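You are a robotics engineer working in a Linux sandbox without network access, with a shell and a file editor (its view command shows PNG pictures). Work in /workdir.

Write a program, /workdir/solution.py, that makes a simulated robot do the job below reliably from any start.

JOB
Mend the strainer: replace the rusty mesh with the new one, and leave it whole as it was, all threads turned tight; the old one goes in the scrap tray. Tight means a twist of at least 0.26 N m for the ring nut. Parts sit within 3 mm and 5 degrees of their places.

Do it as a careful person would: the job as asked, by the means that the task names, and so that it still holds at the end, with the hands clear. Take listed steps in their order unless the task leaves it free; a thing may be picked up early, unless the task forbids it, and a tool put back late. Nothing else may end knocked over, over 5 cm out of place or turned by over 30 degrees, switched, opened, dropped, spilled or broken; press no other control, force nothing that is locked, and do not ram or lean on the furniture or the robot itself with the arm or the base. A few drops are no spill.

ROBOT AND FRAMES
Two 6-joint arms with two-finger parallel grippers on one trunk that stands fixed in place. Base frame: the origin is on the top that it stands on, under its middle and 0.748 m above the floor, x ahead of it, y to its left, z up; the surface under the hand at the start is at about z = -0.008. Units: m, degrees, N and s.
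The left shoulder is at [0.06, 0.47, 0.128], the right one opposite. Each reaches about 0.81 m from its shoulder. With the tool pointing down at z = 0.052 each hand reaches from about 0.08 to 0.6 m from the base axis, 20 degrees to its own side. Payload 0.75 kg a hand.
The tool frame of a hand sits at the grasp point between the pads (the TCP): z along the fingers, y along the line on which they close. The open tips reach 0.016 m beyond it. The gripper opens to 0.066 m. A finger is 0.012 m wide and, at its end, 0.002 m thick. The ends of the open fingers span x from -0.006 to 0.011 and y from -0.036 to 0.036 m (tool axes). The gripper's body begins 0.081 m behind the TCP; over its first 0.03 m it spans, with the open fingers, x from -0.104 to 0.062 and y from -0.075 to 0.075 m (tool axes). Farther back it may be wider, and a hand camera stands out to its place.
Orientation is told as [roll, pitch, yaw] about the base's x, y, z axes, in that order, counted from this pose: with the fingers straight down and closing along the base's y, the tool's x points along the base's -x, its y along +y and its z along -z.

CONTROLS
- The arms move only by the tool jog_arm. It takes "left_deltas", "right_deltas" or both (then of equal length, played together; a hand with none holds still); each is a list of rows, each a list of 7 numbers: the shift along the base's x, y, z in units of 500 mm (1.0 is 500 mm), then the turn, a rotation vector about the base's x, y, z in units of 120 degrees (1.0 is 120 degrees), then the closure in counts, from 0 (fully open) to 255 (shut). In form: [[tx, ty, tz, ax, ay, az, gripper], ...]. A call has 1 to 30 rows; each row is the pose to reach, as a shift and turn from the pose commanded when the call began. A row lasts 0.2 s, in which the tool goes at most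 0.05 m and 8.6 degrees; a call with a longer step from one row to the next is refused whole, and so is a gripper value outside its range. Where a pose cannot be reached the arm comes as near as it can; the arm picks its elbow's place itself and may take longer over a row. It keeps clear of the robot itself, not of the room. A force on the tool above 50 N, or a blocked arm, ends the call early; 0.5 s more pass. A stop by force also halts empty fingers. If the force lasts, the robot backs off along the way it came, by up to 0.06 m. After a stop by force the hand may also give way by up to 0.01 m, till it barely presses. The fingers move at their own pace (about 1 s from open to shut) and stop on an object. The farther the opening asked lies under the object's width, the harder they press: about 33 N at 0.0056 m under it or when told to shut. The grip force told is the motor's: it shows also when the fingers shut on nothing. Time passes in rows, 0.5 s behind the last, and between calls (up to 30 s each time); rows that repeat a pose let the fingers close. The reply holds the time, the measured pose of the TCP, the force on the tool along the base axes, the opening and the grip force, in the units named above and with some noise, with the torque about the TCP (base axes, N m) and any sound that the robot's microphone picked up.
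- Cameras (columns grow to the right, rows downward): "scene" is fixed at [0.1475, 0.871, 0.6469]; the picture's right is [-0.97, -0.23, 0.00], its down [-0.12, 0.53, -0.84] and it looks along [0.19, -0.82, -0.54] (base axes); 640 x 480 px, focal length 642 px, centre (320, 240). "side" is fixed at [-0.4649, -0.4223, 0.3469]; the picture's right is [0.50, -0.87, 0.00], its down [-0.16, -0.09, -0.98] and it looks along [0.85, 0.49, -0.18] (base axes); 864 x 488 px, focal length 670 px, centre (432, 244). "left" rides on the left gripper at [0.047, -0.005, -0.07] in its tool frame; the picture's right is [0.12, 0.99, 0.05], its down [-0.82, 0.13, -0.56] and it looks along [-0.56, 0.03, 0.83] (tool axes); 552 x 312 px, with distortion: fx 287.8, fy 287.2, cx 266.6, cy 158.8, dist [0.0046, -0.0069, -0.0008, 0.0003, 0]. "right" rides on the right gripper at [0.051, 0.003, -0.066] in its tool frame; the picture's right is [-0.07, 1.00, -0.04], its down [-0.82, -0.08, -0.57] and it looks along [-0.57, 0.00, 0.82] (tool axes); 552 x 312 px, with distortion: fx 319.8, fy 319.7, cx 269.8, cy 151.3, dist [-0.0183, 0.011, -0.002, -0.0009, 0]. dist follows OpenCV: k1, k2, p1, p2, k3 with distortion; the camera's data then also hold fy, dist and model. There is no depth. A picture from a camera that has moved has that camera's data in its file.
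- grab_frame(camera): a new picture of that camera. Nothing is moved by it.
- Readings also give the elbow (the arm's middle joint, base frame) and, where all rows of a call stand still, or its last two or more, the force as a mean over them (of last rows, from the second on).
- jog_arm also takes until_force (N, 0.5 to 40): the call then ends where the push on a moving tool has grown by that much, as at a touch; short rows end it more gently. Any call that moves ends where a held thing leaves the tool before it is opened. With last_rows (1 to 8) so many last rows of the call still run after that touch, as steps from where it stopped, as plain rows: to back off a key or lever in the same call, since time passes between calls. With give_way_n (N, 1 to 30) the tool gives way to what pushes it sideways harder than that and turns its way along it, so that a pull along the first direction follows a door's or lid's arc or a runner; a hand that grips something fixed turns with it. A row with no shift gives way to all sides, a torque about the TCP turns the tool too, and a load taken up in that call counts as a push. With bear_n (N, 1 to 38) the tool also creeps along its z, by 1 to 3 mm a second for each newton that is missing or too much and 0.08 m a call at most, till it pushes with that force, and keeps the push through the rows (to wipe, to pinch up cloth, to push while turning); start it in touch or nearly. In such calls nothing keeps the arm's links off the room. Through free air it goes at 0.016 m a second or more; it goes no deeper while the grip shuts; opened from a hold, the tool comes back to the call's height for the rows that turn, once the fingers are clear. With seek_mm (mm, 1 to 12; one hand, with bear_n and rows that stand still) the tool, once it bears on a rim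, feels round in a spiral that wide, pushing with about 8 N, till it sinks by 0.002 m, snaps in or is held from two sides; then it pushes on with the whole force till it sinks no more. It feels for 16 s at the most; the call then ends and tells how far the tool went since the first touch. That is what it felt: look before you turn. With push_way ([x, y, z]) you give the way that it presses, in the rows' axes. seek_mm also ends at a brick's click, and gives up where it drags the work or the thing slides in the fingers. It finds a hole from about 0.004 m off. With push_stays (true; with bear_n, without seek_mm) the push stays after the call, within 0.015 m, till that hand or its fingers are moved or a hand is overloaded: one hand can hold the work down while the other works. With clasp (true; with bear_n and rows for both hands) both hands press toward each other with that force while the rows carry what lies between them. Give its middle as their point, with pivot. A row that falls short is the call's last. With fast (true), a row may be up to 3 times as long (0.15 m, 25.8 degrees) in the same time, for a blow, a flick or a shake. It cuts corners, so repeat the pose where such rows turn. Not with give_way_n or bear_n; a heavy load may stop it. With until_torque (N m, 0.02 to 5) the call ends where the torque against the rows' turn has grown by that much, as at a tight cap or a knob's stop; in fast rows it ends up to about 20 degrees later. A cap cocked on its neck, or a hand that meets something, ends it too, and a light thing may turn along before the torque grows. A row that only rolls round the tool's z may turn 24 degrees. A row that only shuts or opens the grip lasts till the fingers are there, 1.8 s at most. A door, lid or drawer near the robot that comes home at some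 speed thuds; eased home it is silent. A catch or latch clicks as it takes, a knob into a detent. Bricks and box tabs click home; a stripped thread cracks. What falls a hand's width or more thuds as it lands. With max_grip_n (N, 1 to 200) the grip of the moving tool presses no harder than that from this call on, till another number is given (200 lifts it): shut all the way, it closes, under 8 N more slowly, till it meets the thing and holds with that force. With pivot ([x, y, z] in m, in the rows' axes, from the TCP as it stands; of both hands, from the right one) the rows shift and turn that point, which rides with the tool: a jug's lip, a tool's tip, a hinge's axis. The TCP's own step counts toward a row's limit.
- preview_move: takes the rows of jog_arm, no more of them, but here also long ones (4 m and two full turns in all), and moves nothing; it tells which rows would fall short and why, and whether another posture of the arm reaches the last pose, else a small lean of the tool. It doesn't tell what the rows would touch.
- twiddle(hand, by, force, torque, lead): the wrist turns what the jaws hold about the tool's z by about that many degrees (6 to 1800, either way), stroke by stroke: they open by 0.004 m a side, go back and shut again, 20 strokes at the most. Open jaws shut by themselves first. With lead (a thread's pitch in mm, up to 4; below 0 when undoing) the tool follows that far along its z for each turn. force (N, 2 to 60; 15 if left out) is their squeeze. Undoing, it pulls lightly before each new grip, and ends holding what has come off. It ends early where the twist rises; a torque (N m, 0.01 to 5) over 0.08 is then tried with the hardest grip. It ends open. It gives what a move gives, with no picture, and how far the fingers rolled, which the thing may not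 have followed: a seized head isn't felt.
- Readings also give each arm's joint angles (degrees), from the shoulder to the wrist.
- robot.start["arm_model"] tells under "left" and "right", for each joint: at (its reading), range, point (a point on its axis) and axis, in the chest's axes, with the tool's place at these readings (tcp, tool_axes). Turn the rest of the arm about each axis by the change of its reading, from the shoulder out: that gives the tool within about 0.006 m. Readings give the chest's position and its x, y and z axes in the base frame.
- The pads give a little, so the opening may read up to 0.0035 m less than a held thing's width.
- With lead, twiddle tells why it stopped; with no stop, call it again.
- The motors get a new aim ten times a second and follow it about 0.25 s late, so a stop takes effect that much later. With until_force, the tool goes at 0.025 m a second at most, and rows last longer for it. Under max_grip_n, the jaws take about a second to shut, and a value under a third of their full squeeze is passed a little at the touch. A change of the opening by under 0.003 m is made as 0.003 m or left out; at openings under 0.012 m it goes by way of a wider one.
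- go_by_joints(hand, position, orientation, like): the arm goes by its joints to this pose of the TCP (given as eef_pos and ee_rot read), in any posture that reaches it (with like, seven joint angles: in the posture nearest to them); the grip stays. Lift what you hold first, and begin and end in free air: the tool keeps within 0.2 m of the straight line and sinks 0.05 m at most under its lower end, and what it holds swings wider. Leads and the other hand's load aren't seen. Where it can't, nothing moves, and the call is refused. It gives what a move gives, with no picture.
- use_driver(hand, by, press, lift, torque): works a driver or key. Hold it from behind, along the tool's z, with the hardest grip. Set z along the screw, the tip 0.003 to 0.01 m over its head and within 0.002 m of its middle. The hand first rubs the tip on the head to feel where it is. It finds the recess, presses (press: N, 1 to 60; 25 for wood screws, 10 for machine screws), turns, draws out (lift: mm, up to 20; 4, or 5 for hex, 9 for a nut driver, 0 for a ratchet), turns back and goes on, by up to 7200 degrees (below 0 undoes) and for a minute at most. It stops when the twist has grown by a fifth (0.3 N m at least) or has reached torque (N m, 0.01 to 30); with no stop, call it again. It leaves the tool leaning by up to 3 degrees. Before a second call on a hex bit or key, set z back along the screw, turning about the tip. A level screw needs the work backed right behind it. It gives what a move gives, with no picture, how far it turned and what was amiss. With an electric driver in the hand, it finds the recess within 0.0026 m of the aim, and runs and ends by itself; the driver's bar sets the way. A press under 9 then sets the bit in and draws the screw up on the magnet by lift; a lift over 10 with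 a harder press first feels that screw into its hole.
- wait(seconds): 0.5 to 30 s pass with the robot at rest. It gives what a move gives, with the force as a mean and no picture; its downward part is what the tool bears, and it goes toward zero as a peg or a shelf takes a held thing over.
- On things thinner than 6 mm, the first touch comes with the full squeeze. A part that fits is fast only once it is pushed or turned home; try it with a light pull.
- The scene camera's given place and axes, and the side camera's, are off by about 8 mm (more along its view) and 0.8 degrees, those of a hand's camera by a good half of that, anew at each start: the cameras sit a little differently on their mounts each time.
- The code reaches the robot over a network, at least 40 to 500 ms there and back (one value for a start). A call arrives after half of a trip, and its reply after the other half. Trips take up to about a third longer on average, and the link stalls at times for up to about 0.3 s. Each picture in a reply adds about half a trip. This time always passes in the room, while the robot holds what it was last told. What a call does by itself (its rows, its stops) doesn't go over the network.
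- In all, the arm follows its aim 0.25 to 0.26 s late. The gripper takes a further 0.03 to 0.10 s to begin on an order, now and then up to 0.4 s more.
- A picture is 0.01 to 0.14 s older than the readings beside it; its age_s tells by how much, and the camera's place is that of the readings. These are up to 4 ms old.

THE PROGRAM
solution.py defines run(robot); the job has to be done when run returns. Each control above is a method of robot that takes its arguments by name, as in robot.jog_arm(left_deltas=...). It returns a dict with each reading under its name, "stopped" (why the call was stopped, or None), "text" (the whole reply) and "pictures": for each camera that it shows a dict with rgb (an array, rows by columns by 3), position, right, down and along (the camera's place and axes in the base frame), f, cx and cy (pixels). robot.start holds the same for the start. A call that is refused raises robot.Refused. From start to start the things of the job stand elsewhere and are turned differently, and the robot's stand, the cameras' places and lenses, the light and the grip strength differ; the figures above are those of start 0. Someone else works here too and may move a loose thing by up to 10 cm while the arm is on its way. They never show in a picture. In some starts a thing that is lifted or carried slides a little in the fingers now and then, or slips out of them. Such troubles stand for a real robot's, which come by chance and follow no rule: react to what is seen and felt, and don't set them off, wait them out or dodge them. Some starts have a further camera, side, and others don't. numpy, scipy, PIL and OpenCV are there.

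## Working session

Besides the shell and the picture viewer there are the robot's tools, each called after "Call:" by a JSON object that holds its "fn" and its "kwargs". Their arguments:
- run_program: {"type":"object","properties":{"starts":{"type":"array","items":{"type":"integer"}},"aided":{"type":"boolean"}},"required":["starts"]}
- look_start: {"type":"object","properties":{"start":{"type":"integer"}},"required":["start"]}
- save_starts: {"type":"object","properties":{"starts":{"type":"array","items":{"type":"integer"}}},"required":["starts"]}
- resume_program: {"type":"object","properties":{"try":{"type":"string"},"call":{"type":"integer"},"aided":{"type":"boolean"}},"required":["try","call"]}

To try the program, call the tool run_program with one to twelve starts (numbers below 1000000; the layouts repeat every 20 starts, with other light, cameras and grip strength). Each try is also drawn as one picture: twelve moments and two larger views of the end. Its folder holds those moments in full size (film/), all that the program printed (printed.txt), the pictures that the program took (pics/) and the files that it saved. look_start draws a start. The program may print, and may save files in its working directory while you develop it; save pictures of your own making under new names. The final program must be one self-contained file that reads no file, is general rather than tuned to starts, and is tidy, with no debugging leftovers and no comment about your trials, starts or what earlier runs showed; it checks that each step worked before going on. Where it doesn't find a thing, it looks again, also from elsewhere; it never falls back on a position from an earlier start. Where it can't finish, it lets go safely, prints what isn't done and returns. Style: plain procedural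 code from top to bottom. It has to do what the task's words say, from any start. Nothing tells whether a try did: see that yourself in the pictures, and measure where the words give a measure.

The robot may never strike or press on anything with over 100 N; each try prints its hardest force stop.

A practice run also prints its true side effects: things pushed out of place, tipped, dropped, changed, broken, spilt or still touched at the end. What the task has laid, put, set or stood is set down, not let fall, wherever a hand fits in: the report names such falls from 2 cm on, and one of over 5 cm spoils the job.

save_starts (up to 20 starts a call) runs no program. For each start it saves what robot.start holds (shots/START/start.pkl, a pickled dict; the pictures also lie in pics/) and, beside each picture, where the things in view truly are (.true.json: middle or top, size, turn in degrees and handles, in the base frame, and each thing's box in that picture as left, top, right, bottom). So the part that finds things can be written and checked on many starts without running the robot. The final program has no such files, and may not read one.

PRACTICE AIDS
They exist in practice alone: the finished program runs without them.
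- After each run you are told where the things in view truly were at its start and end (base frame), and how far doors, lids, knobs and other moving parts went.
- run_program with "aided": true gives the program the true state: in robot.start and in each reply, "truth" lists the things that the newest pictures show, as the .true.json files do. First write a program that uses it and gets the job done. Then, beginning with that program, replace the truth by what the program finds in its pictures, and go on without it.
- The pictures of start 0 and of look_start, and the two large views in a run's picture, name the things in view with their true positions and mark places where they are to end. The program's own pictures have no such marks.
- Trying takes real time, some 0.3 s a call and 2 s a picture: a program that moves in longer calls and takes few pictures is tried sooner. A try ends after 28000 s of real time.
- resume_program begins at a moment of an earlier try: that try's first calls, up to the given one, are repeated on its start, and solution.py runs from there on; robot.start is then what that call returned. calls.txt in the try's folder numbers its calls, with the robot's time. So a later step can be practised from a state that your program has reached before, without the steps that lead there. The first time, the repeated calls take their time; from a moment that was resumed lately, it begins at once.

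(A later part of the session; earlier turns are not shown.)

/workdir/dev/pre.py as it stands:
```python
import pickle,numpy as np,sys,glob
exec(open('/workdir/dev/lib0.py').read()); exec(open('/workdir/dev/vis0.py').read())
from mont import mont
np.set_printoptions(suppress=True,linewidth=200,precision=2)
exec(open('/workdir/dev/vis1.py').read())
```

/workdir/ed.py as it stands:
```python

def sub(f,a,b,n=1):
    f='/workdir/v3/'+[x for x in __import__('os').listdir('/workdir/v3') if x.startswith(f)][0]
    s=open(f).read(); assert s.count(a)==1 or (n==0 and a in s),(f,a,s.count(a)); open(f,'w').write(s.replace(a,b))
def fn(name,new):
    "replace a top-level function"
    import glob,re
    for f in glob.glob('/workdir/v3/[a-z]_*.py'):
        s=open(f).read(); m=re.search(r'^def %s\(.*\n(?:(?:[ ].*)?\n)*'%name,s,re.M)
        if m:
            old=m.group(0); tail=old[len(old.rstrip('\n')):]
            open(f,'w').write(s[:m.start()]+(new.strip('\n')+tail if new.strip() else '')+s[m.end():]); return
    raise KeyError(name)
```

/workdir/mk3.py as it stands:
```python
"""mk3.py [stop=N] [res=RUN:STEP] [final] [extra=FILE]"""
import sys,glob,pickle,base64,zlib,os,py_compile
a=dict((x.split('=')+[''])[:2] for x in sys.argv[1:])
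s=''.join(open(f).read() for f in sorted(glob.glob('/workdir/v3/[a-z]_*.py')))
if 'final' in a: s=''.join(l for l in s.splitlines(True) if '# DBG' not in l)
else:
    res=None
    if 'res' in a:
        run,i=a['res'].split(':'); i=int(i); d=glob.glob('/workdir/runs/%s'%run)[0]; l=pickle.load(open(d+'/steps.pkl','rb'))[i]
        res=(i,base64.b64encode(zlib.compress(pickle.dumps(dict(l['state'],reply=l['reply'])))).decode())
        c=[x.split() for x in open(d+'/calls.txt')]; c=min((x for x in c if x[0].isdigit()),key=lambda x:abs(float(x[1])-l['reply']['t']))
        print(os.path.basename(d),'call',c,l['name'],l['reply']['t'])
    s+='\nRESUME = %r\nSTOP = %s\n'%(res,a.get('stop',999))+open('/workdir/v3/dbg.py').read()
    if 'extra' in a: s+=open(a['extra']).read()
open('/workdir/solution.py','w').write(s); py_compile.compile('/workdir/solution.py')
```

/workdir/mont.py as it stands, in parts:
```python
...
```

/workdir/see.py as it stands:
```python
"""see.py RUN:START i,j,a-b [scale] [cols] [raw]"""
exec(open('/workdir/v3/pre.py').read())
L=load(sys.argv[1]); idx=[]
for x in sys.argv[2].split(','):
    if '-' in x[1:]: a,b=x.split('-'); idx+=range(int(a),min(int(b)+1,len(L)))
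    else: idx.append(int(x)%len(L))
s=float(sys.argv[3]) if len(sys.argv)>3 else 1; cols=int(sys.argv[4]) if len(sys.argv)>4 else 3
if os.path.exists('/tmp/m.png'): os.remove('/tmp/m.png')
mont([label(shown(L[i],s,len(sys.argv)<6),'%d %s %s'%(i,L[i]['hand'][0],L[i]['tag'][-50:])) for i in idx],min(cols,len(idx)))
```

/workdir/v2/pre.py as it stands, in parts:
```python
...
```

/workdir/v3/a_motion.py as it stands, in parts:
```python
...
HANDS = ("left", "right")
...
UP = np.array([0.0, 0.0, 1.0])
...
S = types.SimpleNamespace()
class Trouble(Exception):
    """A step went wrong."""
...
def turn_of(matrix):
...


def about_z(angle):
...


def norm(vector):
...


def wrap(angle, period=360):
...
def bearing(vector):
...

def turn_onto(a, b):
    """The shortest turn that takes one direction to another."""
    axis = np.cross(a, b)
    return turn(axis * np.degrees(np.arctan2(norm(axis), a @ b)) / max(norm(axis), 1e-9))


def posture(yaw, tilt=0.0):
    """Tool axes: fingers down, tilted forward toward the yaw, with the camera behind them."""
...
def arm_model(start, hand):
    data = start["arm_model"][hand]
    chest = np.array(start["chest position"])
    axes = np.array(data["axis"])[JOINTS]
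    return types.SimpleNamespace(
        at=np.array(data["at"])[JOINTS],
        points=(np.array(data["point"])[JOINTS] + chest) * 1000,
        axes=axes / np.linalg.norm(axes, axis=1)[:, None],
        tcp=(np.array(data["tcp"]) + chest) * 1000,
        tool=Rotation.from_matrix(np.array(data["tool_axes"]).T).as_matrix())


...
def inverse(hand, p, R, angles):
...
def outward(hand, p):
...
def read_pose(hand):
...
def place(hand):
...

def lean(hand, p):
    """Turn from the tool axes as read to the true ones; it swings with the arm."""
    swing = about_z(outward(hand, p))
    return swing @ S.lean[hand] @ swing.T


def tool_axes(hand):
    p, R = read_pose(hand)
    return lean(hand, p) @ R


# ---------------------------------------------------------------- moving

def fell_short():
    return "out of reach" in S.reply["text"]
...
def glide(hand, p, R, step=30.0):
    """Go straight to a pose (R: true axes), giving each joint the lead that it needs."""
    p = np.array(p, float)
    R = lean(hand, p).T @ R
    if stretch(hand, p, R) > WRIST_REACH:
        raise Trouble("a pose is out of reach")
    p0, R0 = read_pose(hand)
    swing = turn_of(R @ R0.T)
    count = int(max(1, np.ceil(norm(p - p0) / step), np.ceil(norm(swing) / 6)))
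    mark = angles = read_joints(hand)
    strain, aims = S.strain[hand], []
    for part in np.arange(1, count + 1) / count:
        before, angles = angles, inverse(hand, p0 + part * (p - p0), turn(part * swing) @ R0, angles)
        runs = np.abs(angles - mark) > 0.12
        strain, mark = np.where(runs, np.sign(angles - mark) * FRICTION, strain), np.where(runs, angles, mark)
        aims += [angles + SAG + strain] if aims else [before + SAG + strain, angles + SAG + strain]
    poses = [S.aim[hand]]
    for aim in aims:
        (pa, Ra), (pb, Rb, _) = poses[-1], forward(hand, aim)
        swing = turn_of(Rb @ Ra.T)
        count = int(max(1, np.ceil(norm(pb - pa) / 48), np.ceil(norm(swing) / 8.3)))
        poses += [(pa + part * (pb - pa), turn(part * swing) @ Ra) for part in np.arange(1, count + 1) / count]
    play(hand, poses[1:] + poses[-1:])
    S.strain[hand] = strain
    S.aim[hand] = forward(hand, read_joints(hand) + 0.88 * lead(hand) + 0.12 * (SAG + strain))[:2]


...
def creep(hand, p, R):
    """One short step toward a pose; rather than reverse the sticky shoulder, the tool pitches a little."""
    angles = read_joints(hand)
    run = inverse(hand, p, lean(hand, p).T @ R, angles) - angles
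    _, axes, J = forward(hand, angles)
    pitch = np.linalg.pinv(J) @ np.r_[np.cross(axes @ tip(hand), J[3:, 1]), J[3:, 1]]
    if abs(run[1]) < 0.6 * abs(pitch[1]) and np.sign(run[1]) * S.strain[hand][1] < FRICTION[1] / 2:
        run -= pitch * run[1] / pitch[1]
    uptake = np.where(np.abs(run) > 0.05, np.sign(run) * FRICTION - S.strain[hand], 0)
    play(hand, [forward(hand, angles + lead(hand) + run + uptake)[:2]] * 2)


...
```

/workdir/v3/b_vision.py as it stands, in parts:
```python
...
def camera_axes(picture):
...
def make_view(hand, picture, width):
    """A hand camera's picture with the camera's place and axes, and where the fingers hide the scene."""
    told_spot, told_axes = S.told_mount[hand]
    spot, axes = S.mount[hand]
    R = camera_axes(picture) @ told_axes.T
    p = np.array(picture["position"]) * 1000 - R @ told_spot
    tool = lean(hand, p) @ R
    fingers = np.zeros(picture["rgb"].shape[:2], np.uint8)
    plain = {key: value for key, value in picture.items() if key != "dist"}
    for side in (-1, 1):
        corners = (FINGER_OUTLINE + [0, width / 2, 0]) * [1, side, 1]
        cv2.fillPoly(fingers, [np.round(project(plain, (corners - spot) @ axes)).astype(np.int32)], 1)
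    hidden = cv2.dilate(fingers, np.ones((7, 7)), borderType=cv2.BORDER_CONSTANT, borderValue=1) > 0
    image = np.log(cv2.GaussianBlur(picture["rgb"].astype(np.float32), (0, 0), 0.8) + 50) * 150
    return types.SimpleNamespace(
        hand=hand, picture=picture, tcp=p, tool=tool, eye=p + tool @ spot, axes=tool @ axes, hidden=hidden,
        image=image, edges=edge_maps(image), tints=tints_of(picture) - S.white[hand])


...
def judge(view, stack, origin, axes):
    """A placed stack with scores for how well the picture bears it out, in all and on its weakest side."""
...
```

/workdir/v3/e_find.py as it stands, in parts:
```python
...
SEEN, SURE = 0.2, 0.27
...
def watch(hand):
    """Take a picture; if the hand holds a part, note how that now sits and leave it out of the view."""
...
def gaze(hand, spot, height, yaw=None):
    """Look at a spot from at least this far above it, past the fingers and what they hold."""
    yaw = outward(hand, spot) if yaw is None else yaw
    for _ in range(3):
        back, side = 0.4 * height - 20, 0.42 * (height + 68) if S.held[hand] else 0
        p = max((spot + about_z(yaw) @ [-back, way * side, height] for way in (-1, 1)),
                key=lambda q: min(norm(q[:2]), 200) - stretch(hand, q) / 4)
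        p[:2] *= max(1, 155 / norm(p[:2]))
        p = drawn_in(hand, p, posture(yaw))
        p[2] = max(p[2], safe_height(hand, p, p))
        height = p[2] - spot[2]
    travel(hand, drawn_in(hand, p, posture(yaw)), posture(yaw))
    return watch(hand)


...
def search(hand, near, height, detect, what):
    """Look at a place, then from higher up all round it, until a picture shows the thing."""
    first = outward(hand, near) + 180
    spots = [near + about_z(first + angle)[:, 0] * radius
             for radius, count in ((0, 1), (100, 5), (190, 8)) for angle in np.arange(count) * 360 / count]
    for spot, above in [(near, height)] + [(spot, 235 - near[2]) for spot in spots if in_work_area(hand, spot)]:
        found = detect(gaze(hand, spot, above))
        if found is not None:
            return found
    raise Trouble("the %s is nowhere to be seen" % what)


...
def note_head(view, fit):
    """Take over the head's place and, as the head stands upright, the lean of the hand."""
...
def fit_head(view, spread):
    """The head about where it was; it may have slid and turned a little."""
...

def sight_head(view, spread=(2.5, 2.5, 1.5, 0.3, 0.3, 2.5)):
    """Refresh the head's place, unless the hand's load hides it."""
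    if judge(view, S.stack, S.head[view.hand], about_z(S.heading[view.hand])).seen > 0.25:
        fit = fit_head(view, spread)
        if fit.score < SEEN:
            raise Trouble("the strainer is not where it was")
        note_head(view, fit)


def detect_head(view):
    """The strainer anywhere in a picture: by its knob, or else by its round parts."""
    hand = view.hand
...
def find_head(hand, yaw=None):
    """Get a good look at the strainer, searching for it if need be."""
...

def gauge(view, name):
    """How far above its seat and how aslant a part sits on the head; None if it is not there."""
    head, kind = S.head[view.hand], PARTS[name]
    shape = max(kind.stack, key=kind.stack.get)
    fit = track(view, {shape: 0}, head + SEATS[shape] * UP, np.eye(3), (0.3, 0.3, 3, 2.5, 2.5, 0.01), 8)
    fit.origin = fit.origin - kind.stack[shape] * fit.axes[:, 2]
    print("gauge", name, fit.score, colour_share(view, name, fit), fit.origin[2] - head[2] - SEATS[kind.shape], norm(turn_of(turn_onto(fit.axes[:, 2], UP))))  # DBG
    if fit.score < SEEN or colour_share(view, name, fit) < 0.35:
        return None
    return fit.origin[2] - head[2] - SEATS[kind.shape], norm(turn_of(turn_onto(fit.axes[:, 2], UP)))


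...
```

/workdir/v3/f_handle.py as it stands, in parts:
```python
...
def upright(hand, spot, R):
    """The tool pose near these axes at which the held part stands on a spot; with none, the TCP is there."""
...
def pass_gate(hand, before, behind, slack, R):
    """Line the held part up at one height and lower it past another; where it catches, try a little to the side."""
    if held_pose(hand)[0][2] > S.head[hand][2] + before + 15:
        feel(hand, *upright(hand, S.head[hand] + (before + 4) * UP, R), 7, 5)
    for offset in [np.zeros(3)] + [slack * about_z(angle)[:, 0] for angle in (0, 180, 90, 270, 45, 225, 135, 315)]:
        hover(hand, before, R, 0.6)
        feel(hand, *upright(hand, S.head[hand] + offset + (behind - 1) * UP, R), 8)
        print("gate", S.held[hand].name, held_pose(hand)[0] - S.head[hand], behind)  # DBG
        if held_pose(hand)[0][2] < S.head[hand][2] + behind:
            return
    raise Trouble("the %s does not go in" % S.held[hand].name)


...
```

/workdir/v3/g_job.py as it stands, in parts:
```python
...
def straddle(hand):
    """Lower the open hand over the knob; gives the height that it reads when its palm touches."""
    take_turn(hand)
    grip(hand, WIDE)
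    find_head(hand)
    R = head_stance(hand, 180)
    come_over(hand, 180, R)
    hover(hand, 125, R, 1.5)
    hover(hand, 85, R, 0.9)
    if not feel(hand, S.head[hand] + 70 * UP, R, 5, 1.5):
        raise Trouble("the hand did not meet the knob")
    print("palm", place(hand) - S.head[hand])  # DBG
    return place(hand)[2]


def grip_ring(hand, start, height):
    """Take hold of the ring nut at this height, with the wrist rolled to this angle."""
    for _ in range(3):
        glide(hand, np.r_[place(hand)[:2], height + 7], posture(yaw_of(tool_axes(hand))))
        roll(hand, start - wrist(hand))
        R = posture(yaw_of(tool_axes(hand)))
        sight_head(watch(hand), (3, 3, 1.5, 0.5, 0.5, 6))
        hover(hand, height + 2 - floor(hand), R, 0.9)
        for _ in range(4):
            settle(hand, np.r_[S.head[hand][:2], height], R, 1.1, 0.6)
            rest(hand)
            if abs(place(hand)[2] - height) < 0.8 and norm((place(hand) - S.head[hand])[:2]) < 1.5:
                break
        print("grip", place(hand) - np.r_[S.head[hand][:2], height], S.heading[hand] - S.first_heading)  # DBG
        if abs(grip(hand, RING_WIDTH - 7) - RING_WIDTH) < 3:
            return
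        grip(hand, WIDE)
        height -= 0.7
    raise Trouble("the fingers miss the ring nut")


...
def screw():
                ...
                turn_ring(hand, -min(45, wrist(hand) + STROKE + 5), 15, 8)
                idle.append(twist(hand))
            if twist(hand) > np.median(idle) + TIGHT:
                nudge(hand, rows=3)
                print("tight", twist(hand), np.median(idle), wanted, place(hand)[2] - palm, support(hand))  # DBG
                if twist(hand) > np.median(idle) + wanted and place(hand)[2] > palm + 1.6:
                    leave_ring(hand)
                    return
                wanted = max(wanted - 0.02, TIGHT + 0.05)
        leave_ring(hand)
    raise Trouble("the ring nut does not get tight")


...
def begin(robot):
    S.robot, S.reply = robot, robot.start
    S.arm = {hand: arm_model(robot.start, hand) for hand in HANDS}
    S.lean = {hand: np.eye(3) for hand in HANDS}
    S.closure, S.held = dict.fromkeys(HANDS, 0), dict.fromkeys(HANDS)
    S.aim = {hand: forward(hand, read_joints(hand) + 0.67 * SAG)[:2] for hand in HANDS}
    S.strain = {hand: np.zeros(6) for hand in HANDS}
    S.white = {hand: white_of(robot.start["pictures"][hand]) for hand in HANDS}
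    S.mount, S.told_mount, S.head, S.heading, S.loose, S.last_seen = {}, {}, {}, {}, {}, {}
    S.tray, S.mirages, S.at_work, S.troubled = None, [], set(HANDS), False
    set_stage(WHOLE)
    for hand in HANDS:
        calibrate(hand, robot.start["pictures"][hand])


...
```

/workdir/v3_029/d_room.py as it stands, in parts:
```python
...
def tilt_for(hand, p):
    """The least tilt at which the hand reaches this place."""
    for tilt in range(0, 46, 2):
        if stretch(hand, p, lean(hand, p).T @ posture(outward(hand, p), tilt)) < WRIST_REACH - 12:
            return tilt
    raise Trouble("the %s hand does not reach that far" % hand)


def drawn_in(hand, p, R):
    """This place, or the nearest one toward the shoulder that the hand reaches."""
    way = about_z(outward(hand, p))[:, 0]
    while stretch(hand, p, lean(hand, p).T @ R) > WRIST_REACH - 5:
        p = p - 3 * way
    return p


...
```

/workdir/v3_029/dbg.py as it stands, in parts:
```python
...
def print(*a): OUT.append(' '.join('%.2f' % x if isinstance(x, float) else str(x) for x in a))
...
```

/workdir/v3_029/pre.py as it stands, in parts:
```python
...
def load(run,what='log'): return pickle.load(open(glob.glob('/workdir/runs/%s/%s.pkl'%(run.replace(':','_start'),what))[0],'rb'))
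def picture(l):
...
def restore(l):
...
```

```bash
cd /workdir && for s in 2 9 19 0 1 4; do echo == $s; grep -E "^(gate)" runs/033_start$s/out.txt | tr '\n' ' '; echo; done; cat > /tmp/a.py <<'E'
exec(open('/workdir/v3/pre.py').read())
for r,a,b in (('033:2',80,92),('033:9',112,122)):
  L=load(r)
  for j in range(a,b):
    l=L[j]; T={t['name']:t for t in l['truth'] or []}
    h=T.get('strainer head')
    if not h: continue
    hc=np.array(h['centre'])*1000
    st=l['state']; held=st['held'][l['hand']]
    print(j,l['move'],l['hand'][0],*[(n.split()[-1],np.array(T[n]['centre'])*1000-hc,T[n]['tilt']) for n in ('swirl plug','strainer bowl','ring nut','drain knob') if n in T], (held.origin,turn_of(turn_onto(held.axes[:,2],-UP))) if held else '')
E
python3 /tmp/a.py | sed 's/array//g' | cut -c1-260; python3 see.py 033:2 81,82,84,90 1.4 2
```

```text
== 2
gate new mesh [-0.5 -0.  48.9] 52 gate plug [ 0.1  0.5 96.9] 100.50 gate bowl [  0.3   0.4 106.5] 98 gate bowl [  2.4   0.2 105.6] 98 gate bowl [ -2.3  -0.1 106.5] 98 gate bowl [  1.1   1.8 106.4] 98 gate bowl [-0.1 -3.5 95.5] 98 gate bowl [-0.   0.3 52.9] 54 
== 9
gate new mesh [ 0.  -0.  48.5] 52 gate plug [ 0.3 -0.6 99.6] 100.50 gate bowl [ -0.1   0.4 103.5] 98 gate bowl [ 3.4  0.7 96.6] 98 gate bowl [ 0.8  0.5 51. ] 54 
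== 19
gate new mesh [-0.4  0.7 49.6] 52 gate plug [  0.2  -0.5 100.5] 100.50 gate bowl [-0.8 -1.5 94.8] 98 gate bowl [-0.2 -1.1 52.3] 54 
== 0
gate new mesh [-0.4  0.4 48.6] 52 gate plug [-0.4 -0.7 97.2] 100.50 gate bowl [  0.4  -0.1 101.3] 98 gate bowl [ 3.   0.4 96.9] 98 gate bowl [ 0.6  0.4 52.8] 54 
== 1
gate new mesh [-0.3 -0.2 50.5] 52 gate plug [-0.7 -0.5 97.3] 100.50 gate bowl [ 0.1 -0.1 94.9] 98 gate bowl [ 0.1 -0.4 51.2] 54 
== 4
gate new mesh [-0.8 -0.1 49.7] 52 gate plug [-0.2 -0.1 97.9] 100.50 gate bowl [-0.4 -0.7 96.9] 98 gate bowl [ 0.4  0.2 50.3] 54 
80 345 r ('plug', ([ 0., -1., 74.]), 0) ('bowl', ([138.,  35.,  42.]), 1) ('nut', ([137.,  36.,   0.]), 1) ('knob', ([138.,  35.,  85.]), 1) (([-0.4,  1.1, 43.9]), ([ 0.5, -0. ,  0. ]))
81 347 r ('plug', ([ 0., -1., 74.]), 0) ('bowl', ([-44., -69., 158.]), 1) ('nut', ([-44., -68., 116.]), 1) ('knob', ([-44., -70., 201.]), 1) (([-0.6,  0.7, 44. ]), ([0.4, 0. , 0. ]))
82 349 r ('plug', ([ 0., -1., 74.]), 0) ('bowl', ([  2.,   1., 150.]), 2) ('nut', ([  2.,   2., 109.]), 2) ('knob', ([  3.,   0., 194.]), 2) (([-0.4,  0.8, 44.3]), ([ 0.4, -0.2,  0. ]))
83 351 r ('plug', ([ 0., -1., 74.]), 0) ('bowl', ([  0.,   0., 149.]), 2) ('nut', ([  0.,   1., 107.]), 2) ('knob', ([  2.,   0., 192.]), 2) (([-0.5,  0.7, 44.3]), ([ 0.3, -0.2,  0. ]))
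84 359 r ('plug', ([ 0., -1., 74.]), 0) ('bowl', ([  1.,   1., 125.]), 2) ('nut', ([ 1.,  2., 84.]), 2) ('knob', ([  2.,   1., 169.]), 2) (([-0.5,  0.7, 44.3]), ([ 0.3, -0.2,  0. ]))
85 365 r ('plug', ([ 0., -1., 74.]), 0) ('bowl', ([  1.,   1., 126.]), 2) ('nut', ([ 1.,  2., 84.]), 2) ('knob', ([  2.,   0., 169.]), 2) (([-0.5,  0.7, 44.3]), ([ 0.3, -0.2,  0. ]))
86 377 r ('plug', ([ 0.,  0., 74.]), 0) ('bowl', ([  1.,   1., 125.]), 2) ('nut', ([ 1.,  2., 84.]), 2) ('knob', ([  2.,   0., 169.]), 2) (([-0.6,  0.7, 44.3]), ([ 0.3, -0.2,  0. ]))
87 390 r ('plug', ([ 1.,  0., 74.]), 0) ('bowl', ([  0.,   2., 125.]), 2) ('nut', ([ 0.,  3., 83.]), 2) ('knob', ([  2.,   1., 168.]), 2) (([-0.5,  0.6, 44.2]), ([ 0.2, -0.2,  0. ]))
88 396 r ('plug', ([ 0.,  0., 74.]), 0) ('bowl', ([  1.,   1., 125.]), 2) ('nut', ([ 1.,  2., 84.]), 2) ('knob', ([  2.,   1., 169.]), 2) (([-0.5,  0.6, 44.2]), ([ 0.2, -0.1,  0. ]))
89 404 r ('plug', ([ 1.,  0., 74.]), 0) ('bowl', ([  0.,   0., 126.]), 2) ('nut', ([ 0.,  2., 84.]), 2) ('knob', ([  1.,  -1., 169.]), 2) (([-0.5,  0.6, 44.3]), ([ 0.3, -0.2,  0. ]))
90 419 r ('plug', ([ 0.,  0., 74.]), 0) ('bowl', ([ 1.,  2., 83.]), 2) ('nut', ([ 1.,  3., 42.]), 2) ('knob', ([  2.,   1., 127.]), 2) (([-0.6,  0.7, 44.3]), ([ 0.2, -0.1,  0. ]))
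91 434 r ('plug', ([ 0.,  0., 74.]), 0) ('bowl', ([ 0., -1., 68.]), 0) ('nut', ([ 0.,  0., 33.]), 0) ('knob', ([  0.,  -1., 111.]), 0) 
112 422 l ('plug', ([ 0.,  0., 74.]), 1) ('bowl', ([ 17., 156.,  49.]), 0) ('nut', ([ 16., 155.,   7.]), 0) ('knob', ([ 17., 156.,  92.]), 0) (([-0. , -0.4, 39.7]), ([-0.4,  0.3,  0. ]))
113 424 l ('plug', ([ 0.,  0., 74.]), 1) ('bowl', ([-17.,  82., 149.]), 0) ('nut', ([-16.,  81., 107.]), 0) ('knob', ([-17.,  82., 192.]), 0) (([ 0.4, -1. , 41.4]), ([-0.6,  0.4,  0. ]))
114 426 l ('plug', ([ 0.,  0., 74.]), 1) ('bowl', ([ -5.,   0., 148.]), 1) ('nut', ([ -4.,  -1., 107.]), 1) ('knob', ([ -5.,  -1., 192.]), 1) (([ 0.4, -1.3, 41.4]), ([-0.8,  0.3,  0. ]))
115 426 l ('plug', ([ 0.,  0., 74.]), 1) ('bowl', ([ -5.,   0., 148.]), 1) ('nut', ([ -4.,  -1., 107.]), 1) ('knob', ([ -5.,  -1., 192.]), 1) (([ 0.5, -1.2, 41.6]), ([-0.8,  0.2,  0. ]))
116 430 l ('plug', ([ 0.,  0., 74.]), 1) ('bowl', ([ -4.,  -1., 126.]), 1) ('nut', ([-4., -1., 85.]), 1) ('knob', ([ -5.,  -1., 170.]), 1) (([ 0.5, -1.2, 41.6]), ([-0.8,  0.2,  0. ]))
117 436 l ('plug', ([ 0.,  0., 74.]), 1) ('bowl', ([ -6.,   0., 125.]), 6) ('nut', ([-1., -2., 84.]), 6) ('knob', ([-11.,   0., 169.]), 6) (([ 0.5, -1.2, 41.5]), ([-0.8,  0.2,  0. ]))
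118 442 l ('plug', ([ 0.,  0., 74.]), 1) ('bowl', ([ -7.,   0., 128.]), 5) ('nut', ([-3., -1., 87.]), 5) ('knob', ([-11.,   0., 172.]), 5) (([-1.9, -1. , 43.2]), ([-0.2,  2. ,  0. ]))
119 459 l ('plug', ([-5., -1., 75.]), 5) ('bowl', ([-7., -1., 86.]), 4) ('nut', ([-4., -2., 45.]), 4) ('knob', ([-10.,   0., 130.]), 4) (([-2.3, -1.1, 43.9]), ([-0.4,  2.8,  0. ]))
120 460 l ('plug', ([-1.,  0., 74.]), 1) ('bowl', ([-4.,  1., 86.]), 4) ('nut', ([-1., -1., 45.]), 4) ('knob', ([ -6.,   1., 130.]), 4) (([-2.3, -1. , 43.6]), ([-0.3,  3. ,  0. ]))
121 477 l ('plug', ([ 0.,  0., 74.]), 0) ('bowl', ([-1.,  0., 67.]), 0) ('nut', ([ 0.,  0., 32.]), 0) ('knob', ([ -1.,   0., 111.]), 0) 
```

View /tmp/m.png

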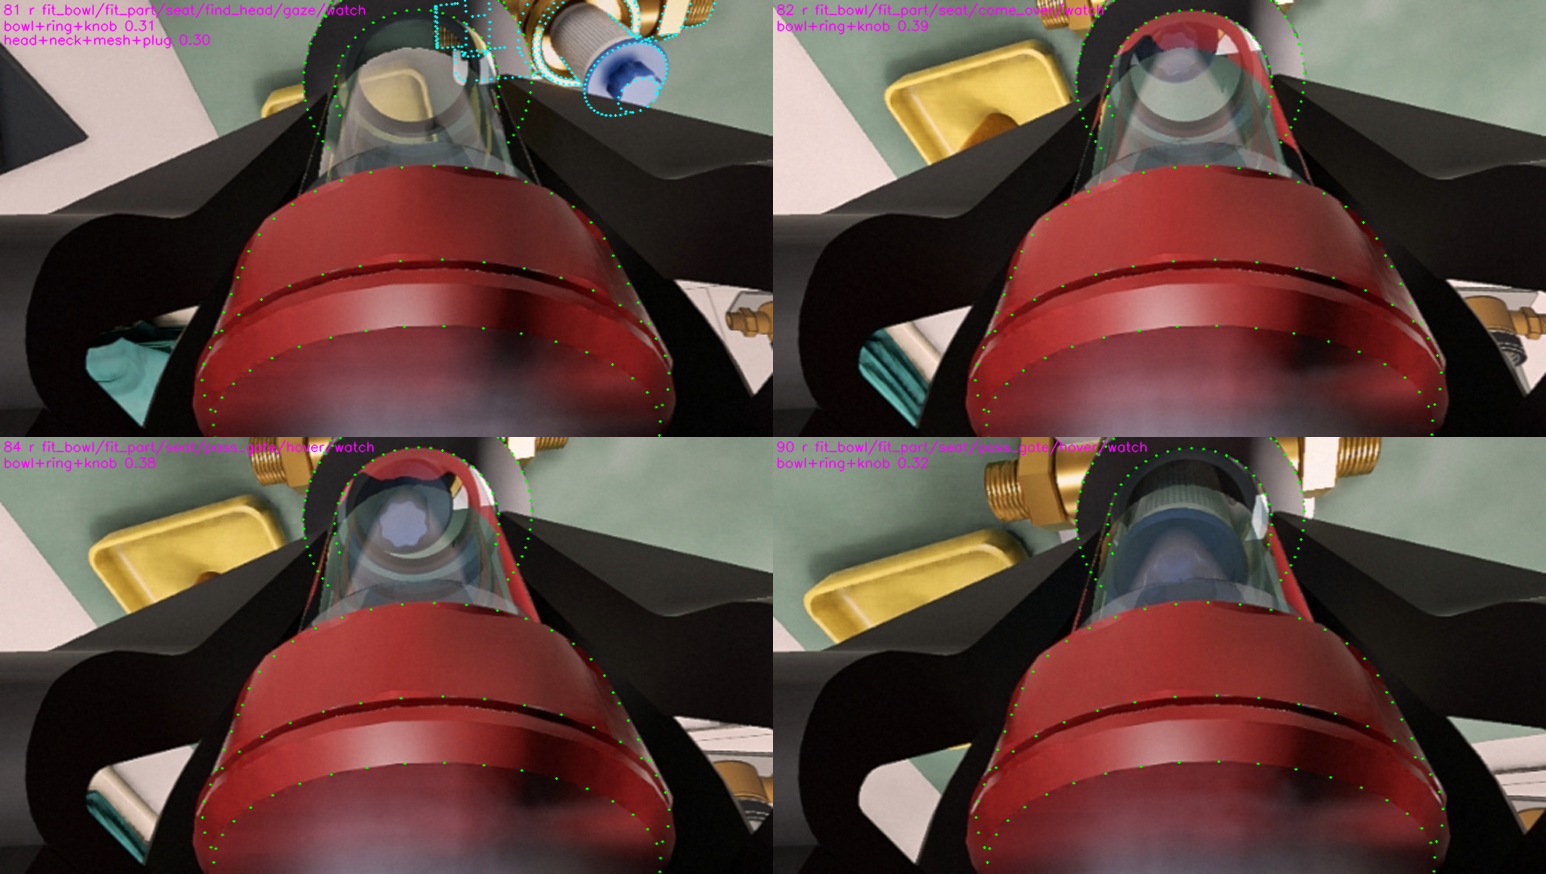

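```bash
cd /workdir && cat > /tmp/a.py <<'E'
exec(open('/workdir/v3/pre.py').read())
np.set_printoptions(precision=2)
def foresee(view,p,R):
    spot,axes=S.mount[view.hand]
    m=types.SimpleNamespace(**{**vars(view),'eye':p+R@spot,'axes':R@axes})
    return judge(m,S.stack,S.head[view.hand],about_z(S.heading[view.hand])).seen
for r,j in (('033:2',84),('033:9',116),('033:13',93),('033:19',86),('033:0',84),('033:3',83)):
    l=load(r)[j]; v=restore(l); look=lambda h:v; h=l['hand']; v=watch(h)
    y0=S.heading[h]+90; y0=outward(h,S.head[h])+wrap(y0-outward(h,S.head[h]),180)
    print('==',r,'pitch %.1f'%np.degrees(np.arctan2(-S.mount[h][1][0,2],S.mount[h][1][2,2])),S.mount[h][0],v.picture['f'],v.picture['cy'],y0,outward(h,S.head[h]))
    print(np.array([foresee(v,*upright(h,S.head[h]+110*UP,posture(y0+o))) for o in range(-75,76,15)]))
    for back in (26,40,55,70,85):
        print(back,np.array([foresee(v,S.head[h]+about_z(y0)@[-back,s,180],posture(y0)) for s in (-140,-120,-100,-80,-60,60,80,100,120,140)]))
P=[]
for d in glob.glob('/workdir/shots/*/start.pkl'):
    s=pickle.load(open(d,'rb')); S.reply=s
    for h in HANDS:
        pic=s['pictures'][h]; a=read_pose(h)[1].T@camera_axes(pic); p=np.degrees(np.arctan2(-a[0,2],a[2,2])); P.append((p,p-np.degrees(np.arctan(pic['cy']/pic['f'])),pic['f']))
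print(len(P),np.percentile(P,[0,5,25,50,75,95,100],axis=0).T)
E
python3 /tmp/a.py
```

```text
== 033:2 pitch 38.6 [ 47.01   1.99 -74.89] 309.9 146.6 -12.67563972391902 71.08833946347482
[0.   0.01 0.01 0.04 0.08 0.08 0.08 0.06 0.01 0.01 0.  ]
26 [0.36 0.41 0.41 0.31 0.23 0.38 0.46 0.63 0.8  0.9 ]
40 [0.48 0.47 0.43 0.36 0.33 0.35 0.42 0.48 0.63 0.85]
55 [0.37 0.44 0.4  0.35 0.24 0.26 0.35 0.44 0.52 0.62]
70 [0.34 0.4  0.33 0.24 0.17 0.14 0.2  0.3  0.37 0.48]
85 [0.27 0.26 0.21 0.14 0.05 0.04 0.09 0.16 0.23 0.29]
== 033:9 pitch 39.1 [ 43.47  -5.75 -65.76] 296.6 161.1 -8.27489481592859 -72.00003175460303
[0.01 0.03 0.02 0.07 0.15 0.12 0.13 0.04 0.02 0.01 0.01]
26 [0.64 0.65 0.52 0.4  0.35 0.43 0.53 0.7  0.86 0.88]
40 [0.52 0.51 0.41 0.36 0.28 0.37 0.46 0.56 0.77 0.96]
55 [0.5  0.44 0.38 0.28 0.15 0.29 0.4  0.46 0.58 0.69]
70 [0.38 0.32 0.22 0.15 0.09 0.17 0.25 0.35 0.44 0.53]
85 [0.23 0.17 0.1  0.04 0.02 0.07 0.14 0.21 0.28 0.37]
== 033:13 pitch 39.1 [ 46.84  -5.47 -64.41] 288.2 151.6 -12.235979283377688 -77.60886265708298
[0.01 0.02 0.02 0.1  0.15 0.13 0.14 0.03 0.03 0.01 0.  ]
26 [0.77 0.78 0.64 0.45 0.39 0.45 0.59 0.72 0.84 0.89]
40 [0.8  0.67 0.52 0.44 0.34 0.41 0.48 0.64 0.82 0.93]
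55 [0.61 0.5  0.42 0.35 0.19 0.37 0.44 0.52 0.68 0.9 ]
70 [0.47 0.4  0.31 0.21 0.12 0.24 0.35 0.44 0.51 0.64]
85 [0.34 0.24 0.18 0.1  0.04 0.14 0.22 0.3  0.4  0.49]
== 033:19 pitch 35.5 [ 39.67   0.8  -62.98] 283.8 155.8 3.835093637314259 64.86561577933203
[0.02 0.02 0.06 0.09 0.16 0.25 0.17 0.08 0.05 0.03 0.02]
26 [0.85 0.79 0.59 0.46 0.4  0.39 0.43 0.53 0.72 0.78]
40 [0.64 0.58 0.49 0.42 0.35 0.32 0.41 0.48 0.56 0.63]
55 [0.54 0.46 0.36 0.29 0.19 0.17 0.28 0.34 0.44 0.53]
70 [0.36 0.29 0.21 0.15 0.08 0.07 0.15 0.2  0.28 0.34]
85 [0.21 0.15 0.08 0.04 0.03 0.02 0.04 0.07 0.14 0.2 ]
== 033:0 pitch 34.1 [ 45.58  -5.53 -74.95] 287.8 158.8 0.3185616003044487 -65.46623930077244
[0.13 0.15 0.19 0.28 0.38 0.38 0.31 0.19 0.16 0.13 0.12]
26 [0.97 0.81 0.63 0.5  0.44 0.48 0.57 0.74 0.9  0.9 ]
40 [0.72 0.58 0.49 0.41 0.34 0.43 0.51 0.59 0.75 0.92]
55 [0.55 0.46 0.36 0.29 0.18 0.3  0.39 0.48 0.58 0.66]
70 [0.38 0.29 0.21 0.16 0.08 0.17 0.23 0.33 0.43 0.5 ]
85 [0.22 0.16 0.09 0.04 0.03 0.05 0.13 0.2  0.25 0.33]
== 033:3 pitch 33.3 [ 60.43  -2.68 -69.63] 300.9 164.9 3.3033285239423975 -63.10931730603643
[0.36 0.39 0.45 0.54 0.57 0.58 0.55 0.49 0.39 0.36 0.33]
26 [1.   0.96 0.86 0.75 0.57 0.63 0.78 0.87 1.   1.  ]
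40 [1.   0.93 0.8  0.64 0.5  0.54 0.69 0.82 0.95 1.  ]
55 [1.   0.87 0.68 0.5  0.41 0.46 0.56 0.74 0.92 1.  ]
70 [0.91 0.69 0.52 0.42 0.34 0.38 0.45 0.57 0.82 0.99]
85 [0.67 0.53 0.44 0.35 0.23 0.31 0.4  0.47 0.61 0.83]
80 [[ 30.08  30.45  32.29  34.65  37.18  39.48  40.08]
 [ -0.07   0.92   3.97   6.7    9.88  12.71  13.13]
 [251.2  265.07 277.57 297.45 310.12 325.61 333.  ]]
```

```bash
cd /workdir && python3 tr.py 033:9 430 461 bowl | cut -c1-400; python3 see.py 033:9 116-119 1.4 2
```

```text
  L116 bowl 0.32 d0.1,-0.1,0.1 a0.1,-0.1; T:bowl 205,37 z114 y-96 t1
430 l pass_gate/feel/creep 0.4,0.7,150.9 y-8 F 0,-2,2 w37.8 foot -0.4,0.2,109.4   | 0.0,-0.3,109.1/2  | 0.1,0.4,104.0/12 
433 l pass_gate/feel/nudge 0.6,1.0,145.0 y-8 F 1,-5,12 w37.8 foot -0.1,0.4,103.5  
434 l hover/settle/glide 0.5,1.9,148.7 y-8 F -1,5,-2 w37.8 foot -0.4,1.5,107.2  
435 l hover/settle/creep 1.2,0.3,151.1 y-8 F -2,4,-3 w37.8 foot 0.3,-0.3,109.6  
  L117 bowl 0.28 d3.3,0.1,-1.9 a-4.7,-1.1; T:bowl 203,38 z111 y-97 t6
436 l hover/settle/creep 0.8,0.2,153.1 y-8 F -2,4,-1 w37.8 foot 1.1,-0.9,109.9   | 0.5,0.3,111.8/-1  | 0.6,0.5,110.7/1  | 1.0,-0.8,108.9/1  | -0.8,0.2,110.5/-2  | -0.5,-0.1,110.9/1 
  L118 bowl 0.25 d0.4,-0.1,-0.6 a-0.6,0.1; T:bowl 202,38 z115 y-97 t5
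442 l pass_gate/feel/creep 2.2,1.5,148.8 y-8 F -3,5,-2 w37.8 foot 2.3,1.0,104.9   | 2.2,0.4,103.5/-1  | 3.1,-2.1,102.1/12 
445 l pass_gate/feel/nudge 2.9,-0.6,144.4 y-8 F 2,-1,8 w37.8 foot 2.7,-1.7,100.5  
446 l pass_gate/feel/nudge 3.1,-0.7,143.1 y-8 F 1,-2,2 w37.8 foot 3.0,-1.9,99.2  
447 l pass_gate/feel/creep 3.4,1.4,140.5 y-8 F 0,-0,2 w37.8 foot 3.4,0.7,96.6   | -0.0,0.7,91.8/1  | 0.4,-1.1,88.7/1  | -0.3,0.3,83.3/1  | 0.0,0.2,78.2/2  | -0.7,0.2,72.5/1  | -0.3,-0.9,66.9/1 
454 l hover/settle/creep -0.3,1.3,111.8 y-9 F -2,5,-1 w37.8 foot -0.3,0.8,67.9   | -0.9,-1.6,67.8/-0  | -0.1,0.8,67.9/-1  | 0.8,0.4,68.0/-0  | -0.2,-0.2,68.0/-1 
  L119 bowl 0.27 d0.9,0.4,1.0 a-2.8,-1.6; head 0.28 d3.4,1.2,1.0 a-0.1,-0.1; T:bowl 202,37 z73 y-97 t4
459 l hover/settle/creep -0.3,0.5,111.0 y-8 F -1,2,-1 w37.8 foot -0.4,-0.2,67.4  
  L120 bowl 0.25 d0.2,0.2,0.5 a-0.4,-1.3; head 0.30 d0.2,-0.0,-0.1 a-0.1,-0.1; T:bowl 205,39 z73 y-97 t4
460 l pass_gate/feel/creep 0.1,1.3,110.2 y-8 F -2,5,-1 w37.8 foot -0.0,0.6,67.1  
```

View /tmp/m.png

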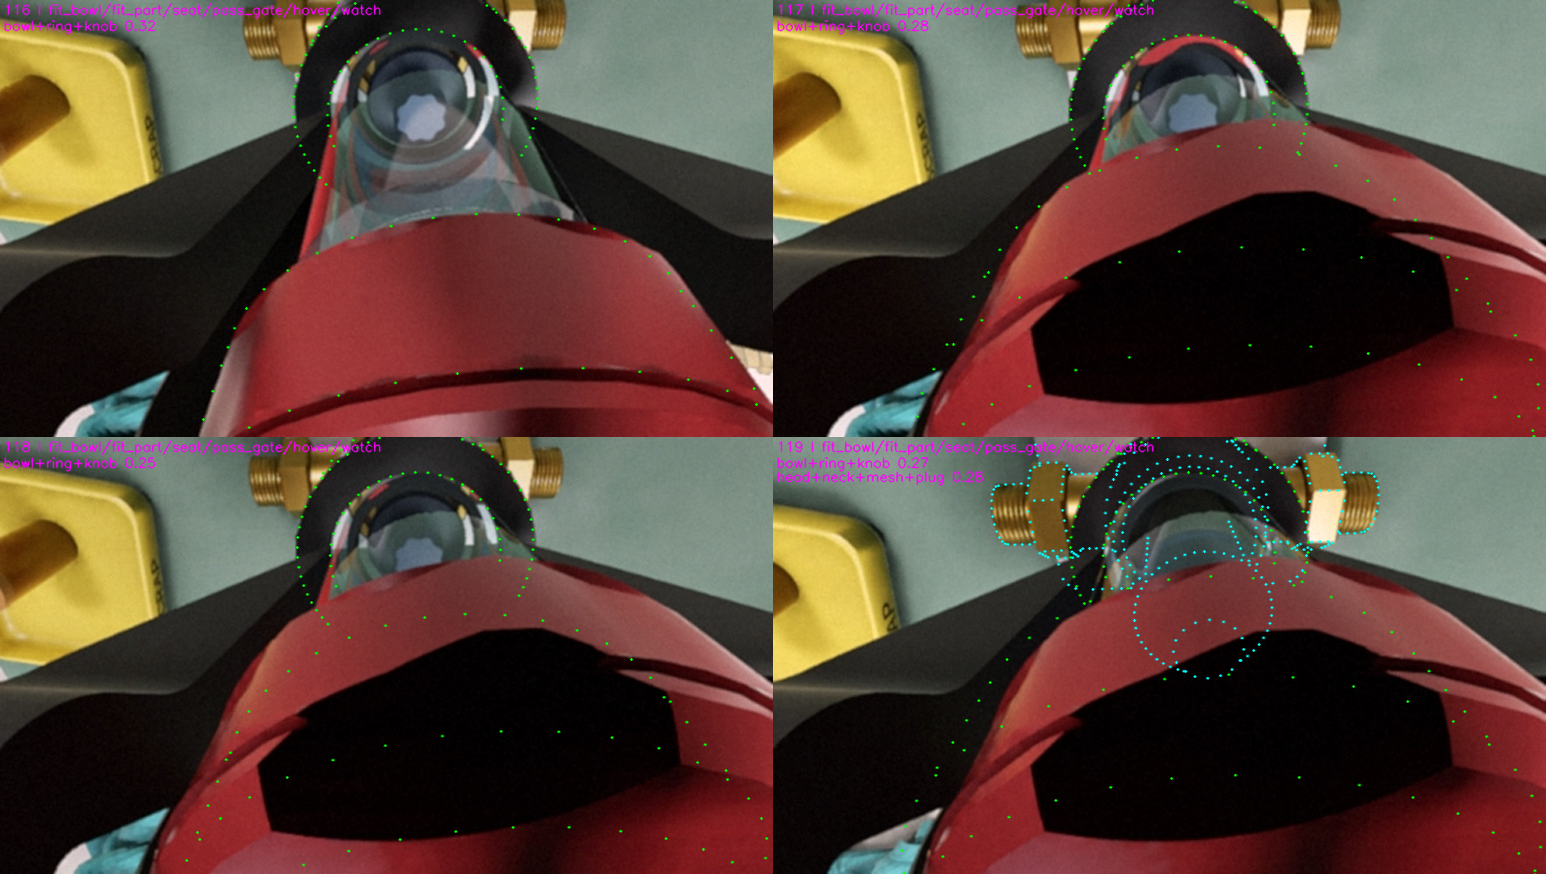

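```bash
cd /workdir && rm -rf v3_033 && cp -r v3 v3_033 && cat > /tmp/e.py <<'E'
from ed import *
fn('lean','''
def lean(hand, p):
    """How the hand truly leans from its reading; that swings with the arm."""
    swing = about_z(outward(hand, p))
    return swing @ S.lean[hand] @ swing.T


def as_true(hand, p, R):
    return lean(hand, p) @ R @ about_z(S.skew[hand])


def as_read(hand, p, R):
    return lean(hand, p).T @ R @ about_z(-S.skew[hand])
''')
fn('tool_axes','''
def tool_axes(hand):
    return as_true(hand, *read_pose(hand))
''')
sub('a_','    R = lean(hand, p).T @ R\n','    R = as_read(hand, p, R)\n')
sub('a_','inverse(hand, p, lean(hand, p).T @ R, angles)','inverse(hand, p, as_read(hand, p, R), angles)')
sub('b_','tool = lean(hand, p) @ R','tool = as_true(hand, p, R)')
sub('d_','lean(hand, p).T @ posture(outward(hand, p), tilt))','as_read(hand, p, posture(outward(hand, p), tilt)))')
sub('d_','lean(hand, p).T @ R)','as_read(hand, p, R))')
sub('g_','    S.closure, S.held = dict.fromkeys(HANDS, 0), dict.fromkeys(HANDS)\n','    S.skew, S.closure, S.held = dict.fromkeys(HANDS, 0.0), dict.fromkeys(HANDS, 0), dict.fromkeys(HANDS)\n')
sub('g_','''        find_head(hand)
    S.worker =''','''        find_head(hand)
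        square_up(hand)
    S.worker =''')
sub('e_','0.42 * (height + 68)','0.56 * (height + 68)')
fn('sight_head','''
def sight_head(view, spread=(2.5, 2.5, 1.5, 0.3, 0.3, 2.5)):
    """Refresh the head's place, unless the hand's load hides it."""
    seen = judge(view, S.stack, S.head[view.hand], about_z(S.heading[view.hand])).seen
    if seen > 0.11:
        fit = fit_head(view, spread)
        if fit.score > min(SEEN, seen):
            note_head(view, fit)
        elif seen > 0.25:
            raise Trouble("the strainer is not where it was")
''')
sub('e_','''def gauge(view, name):''','''def square_up(hand):
    """Find how far the hand is truly rolled from its reading, by how the head shifts as the hand moves aside."""
    p, R, head = place(hand), tool_axes(hand), S.head[hand]
    aside = max((p + 75 * way * R[:, 1] for way in (-1, 1)), key=lambda q: norm(q[:2]))
    glide(hand, drawn_in(hand, aside, R), R)
    sight_head(watch(hand), (5, 5, 2, 0.1, 0.1, 2))
    step = place(hand) - p
    error = wrap(bearing(step) - bearing(step + head - S.head[hand]))
    print("skew", hand, error, step, S.head[hand] - head)  # DBG
    if abs(error) < 9:
        S.skew[hand] -= error
        S.heading[hand] += error
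        S.head[hand] = p + about_z(error) @ (head - p)


def gauge(view, name):''')
sub('f_','''    for offset in [np.zeros(3)] + [slack * about_z(angle)[:, 0] for angle in (0, 180, 90, 270, 45, 225, 135, 315)]:''','''    for offset in spots_round(np.zeros(3), ((0, 1), (slack, 5), (1.9 * slack, 8))):''')
sub('e_','''    first = outward(hand, near) + 180
    spots = [near + about_z(first + angle)[:, 0] * radius
             for radius, count in ((0, 1), (100, 5), (190, 8)) for angle in np.arange(count) * 360 / count]
''','''    spots = spots_round(near, ((0, 1), (100, 5), (190, 8)), outward(hand, near) + 180)
''')
sub('a_','''def turn_onto(a, b):''','''def spots_round(middle, circles, first=0.0):
    """Places on level circles (radius, count), each from this bearing on."""
    return [middle + radius * about_z(first + 360 * index / count)[:, 0] for radius, count in circles for index in range(count)]


def turn_onto(a, b):''')
sub('g_','wanted - 0.02','wanted - 0.012')
E
python3 /tmp/e.py 2>&1 || (cp /tmp/e.py e_.py && python3 e_.py; rm e_.py); grep -n "lean(" v3/*.py; python3 mk3.py
```

```text
v3/a_motion.py:165:def lean(hand, p):
v3/a_motion.py:172:    return lean(hand, p) @ R @ about_z(S.skew[hand])
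v3/a_motion.py:176:    return lean(hand, p).T @ R @ about_z(-S.skew[hand])
```

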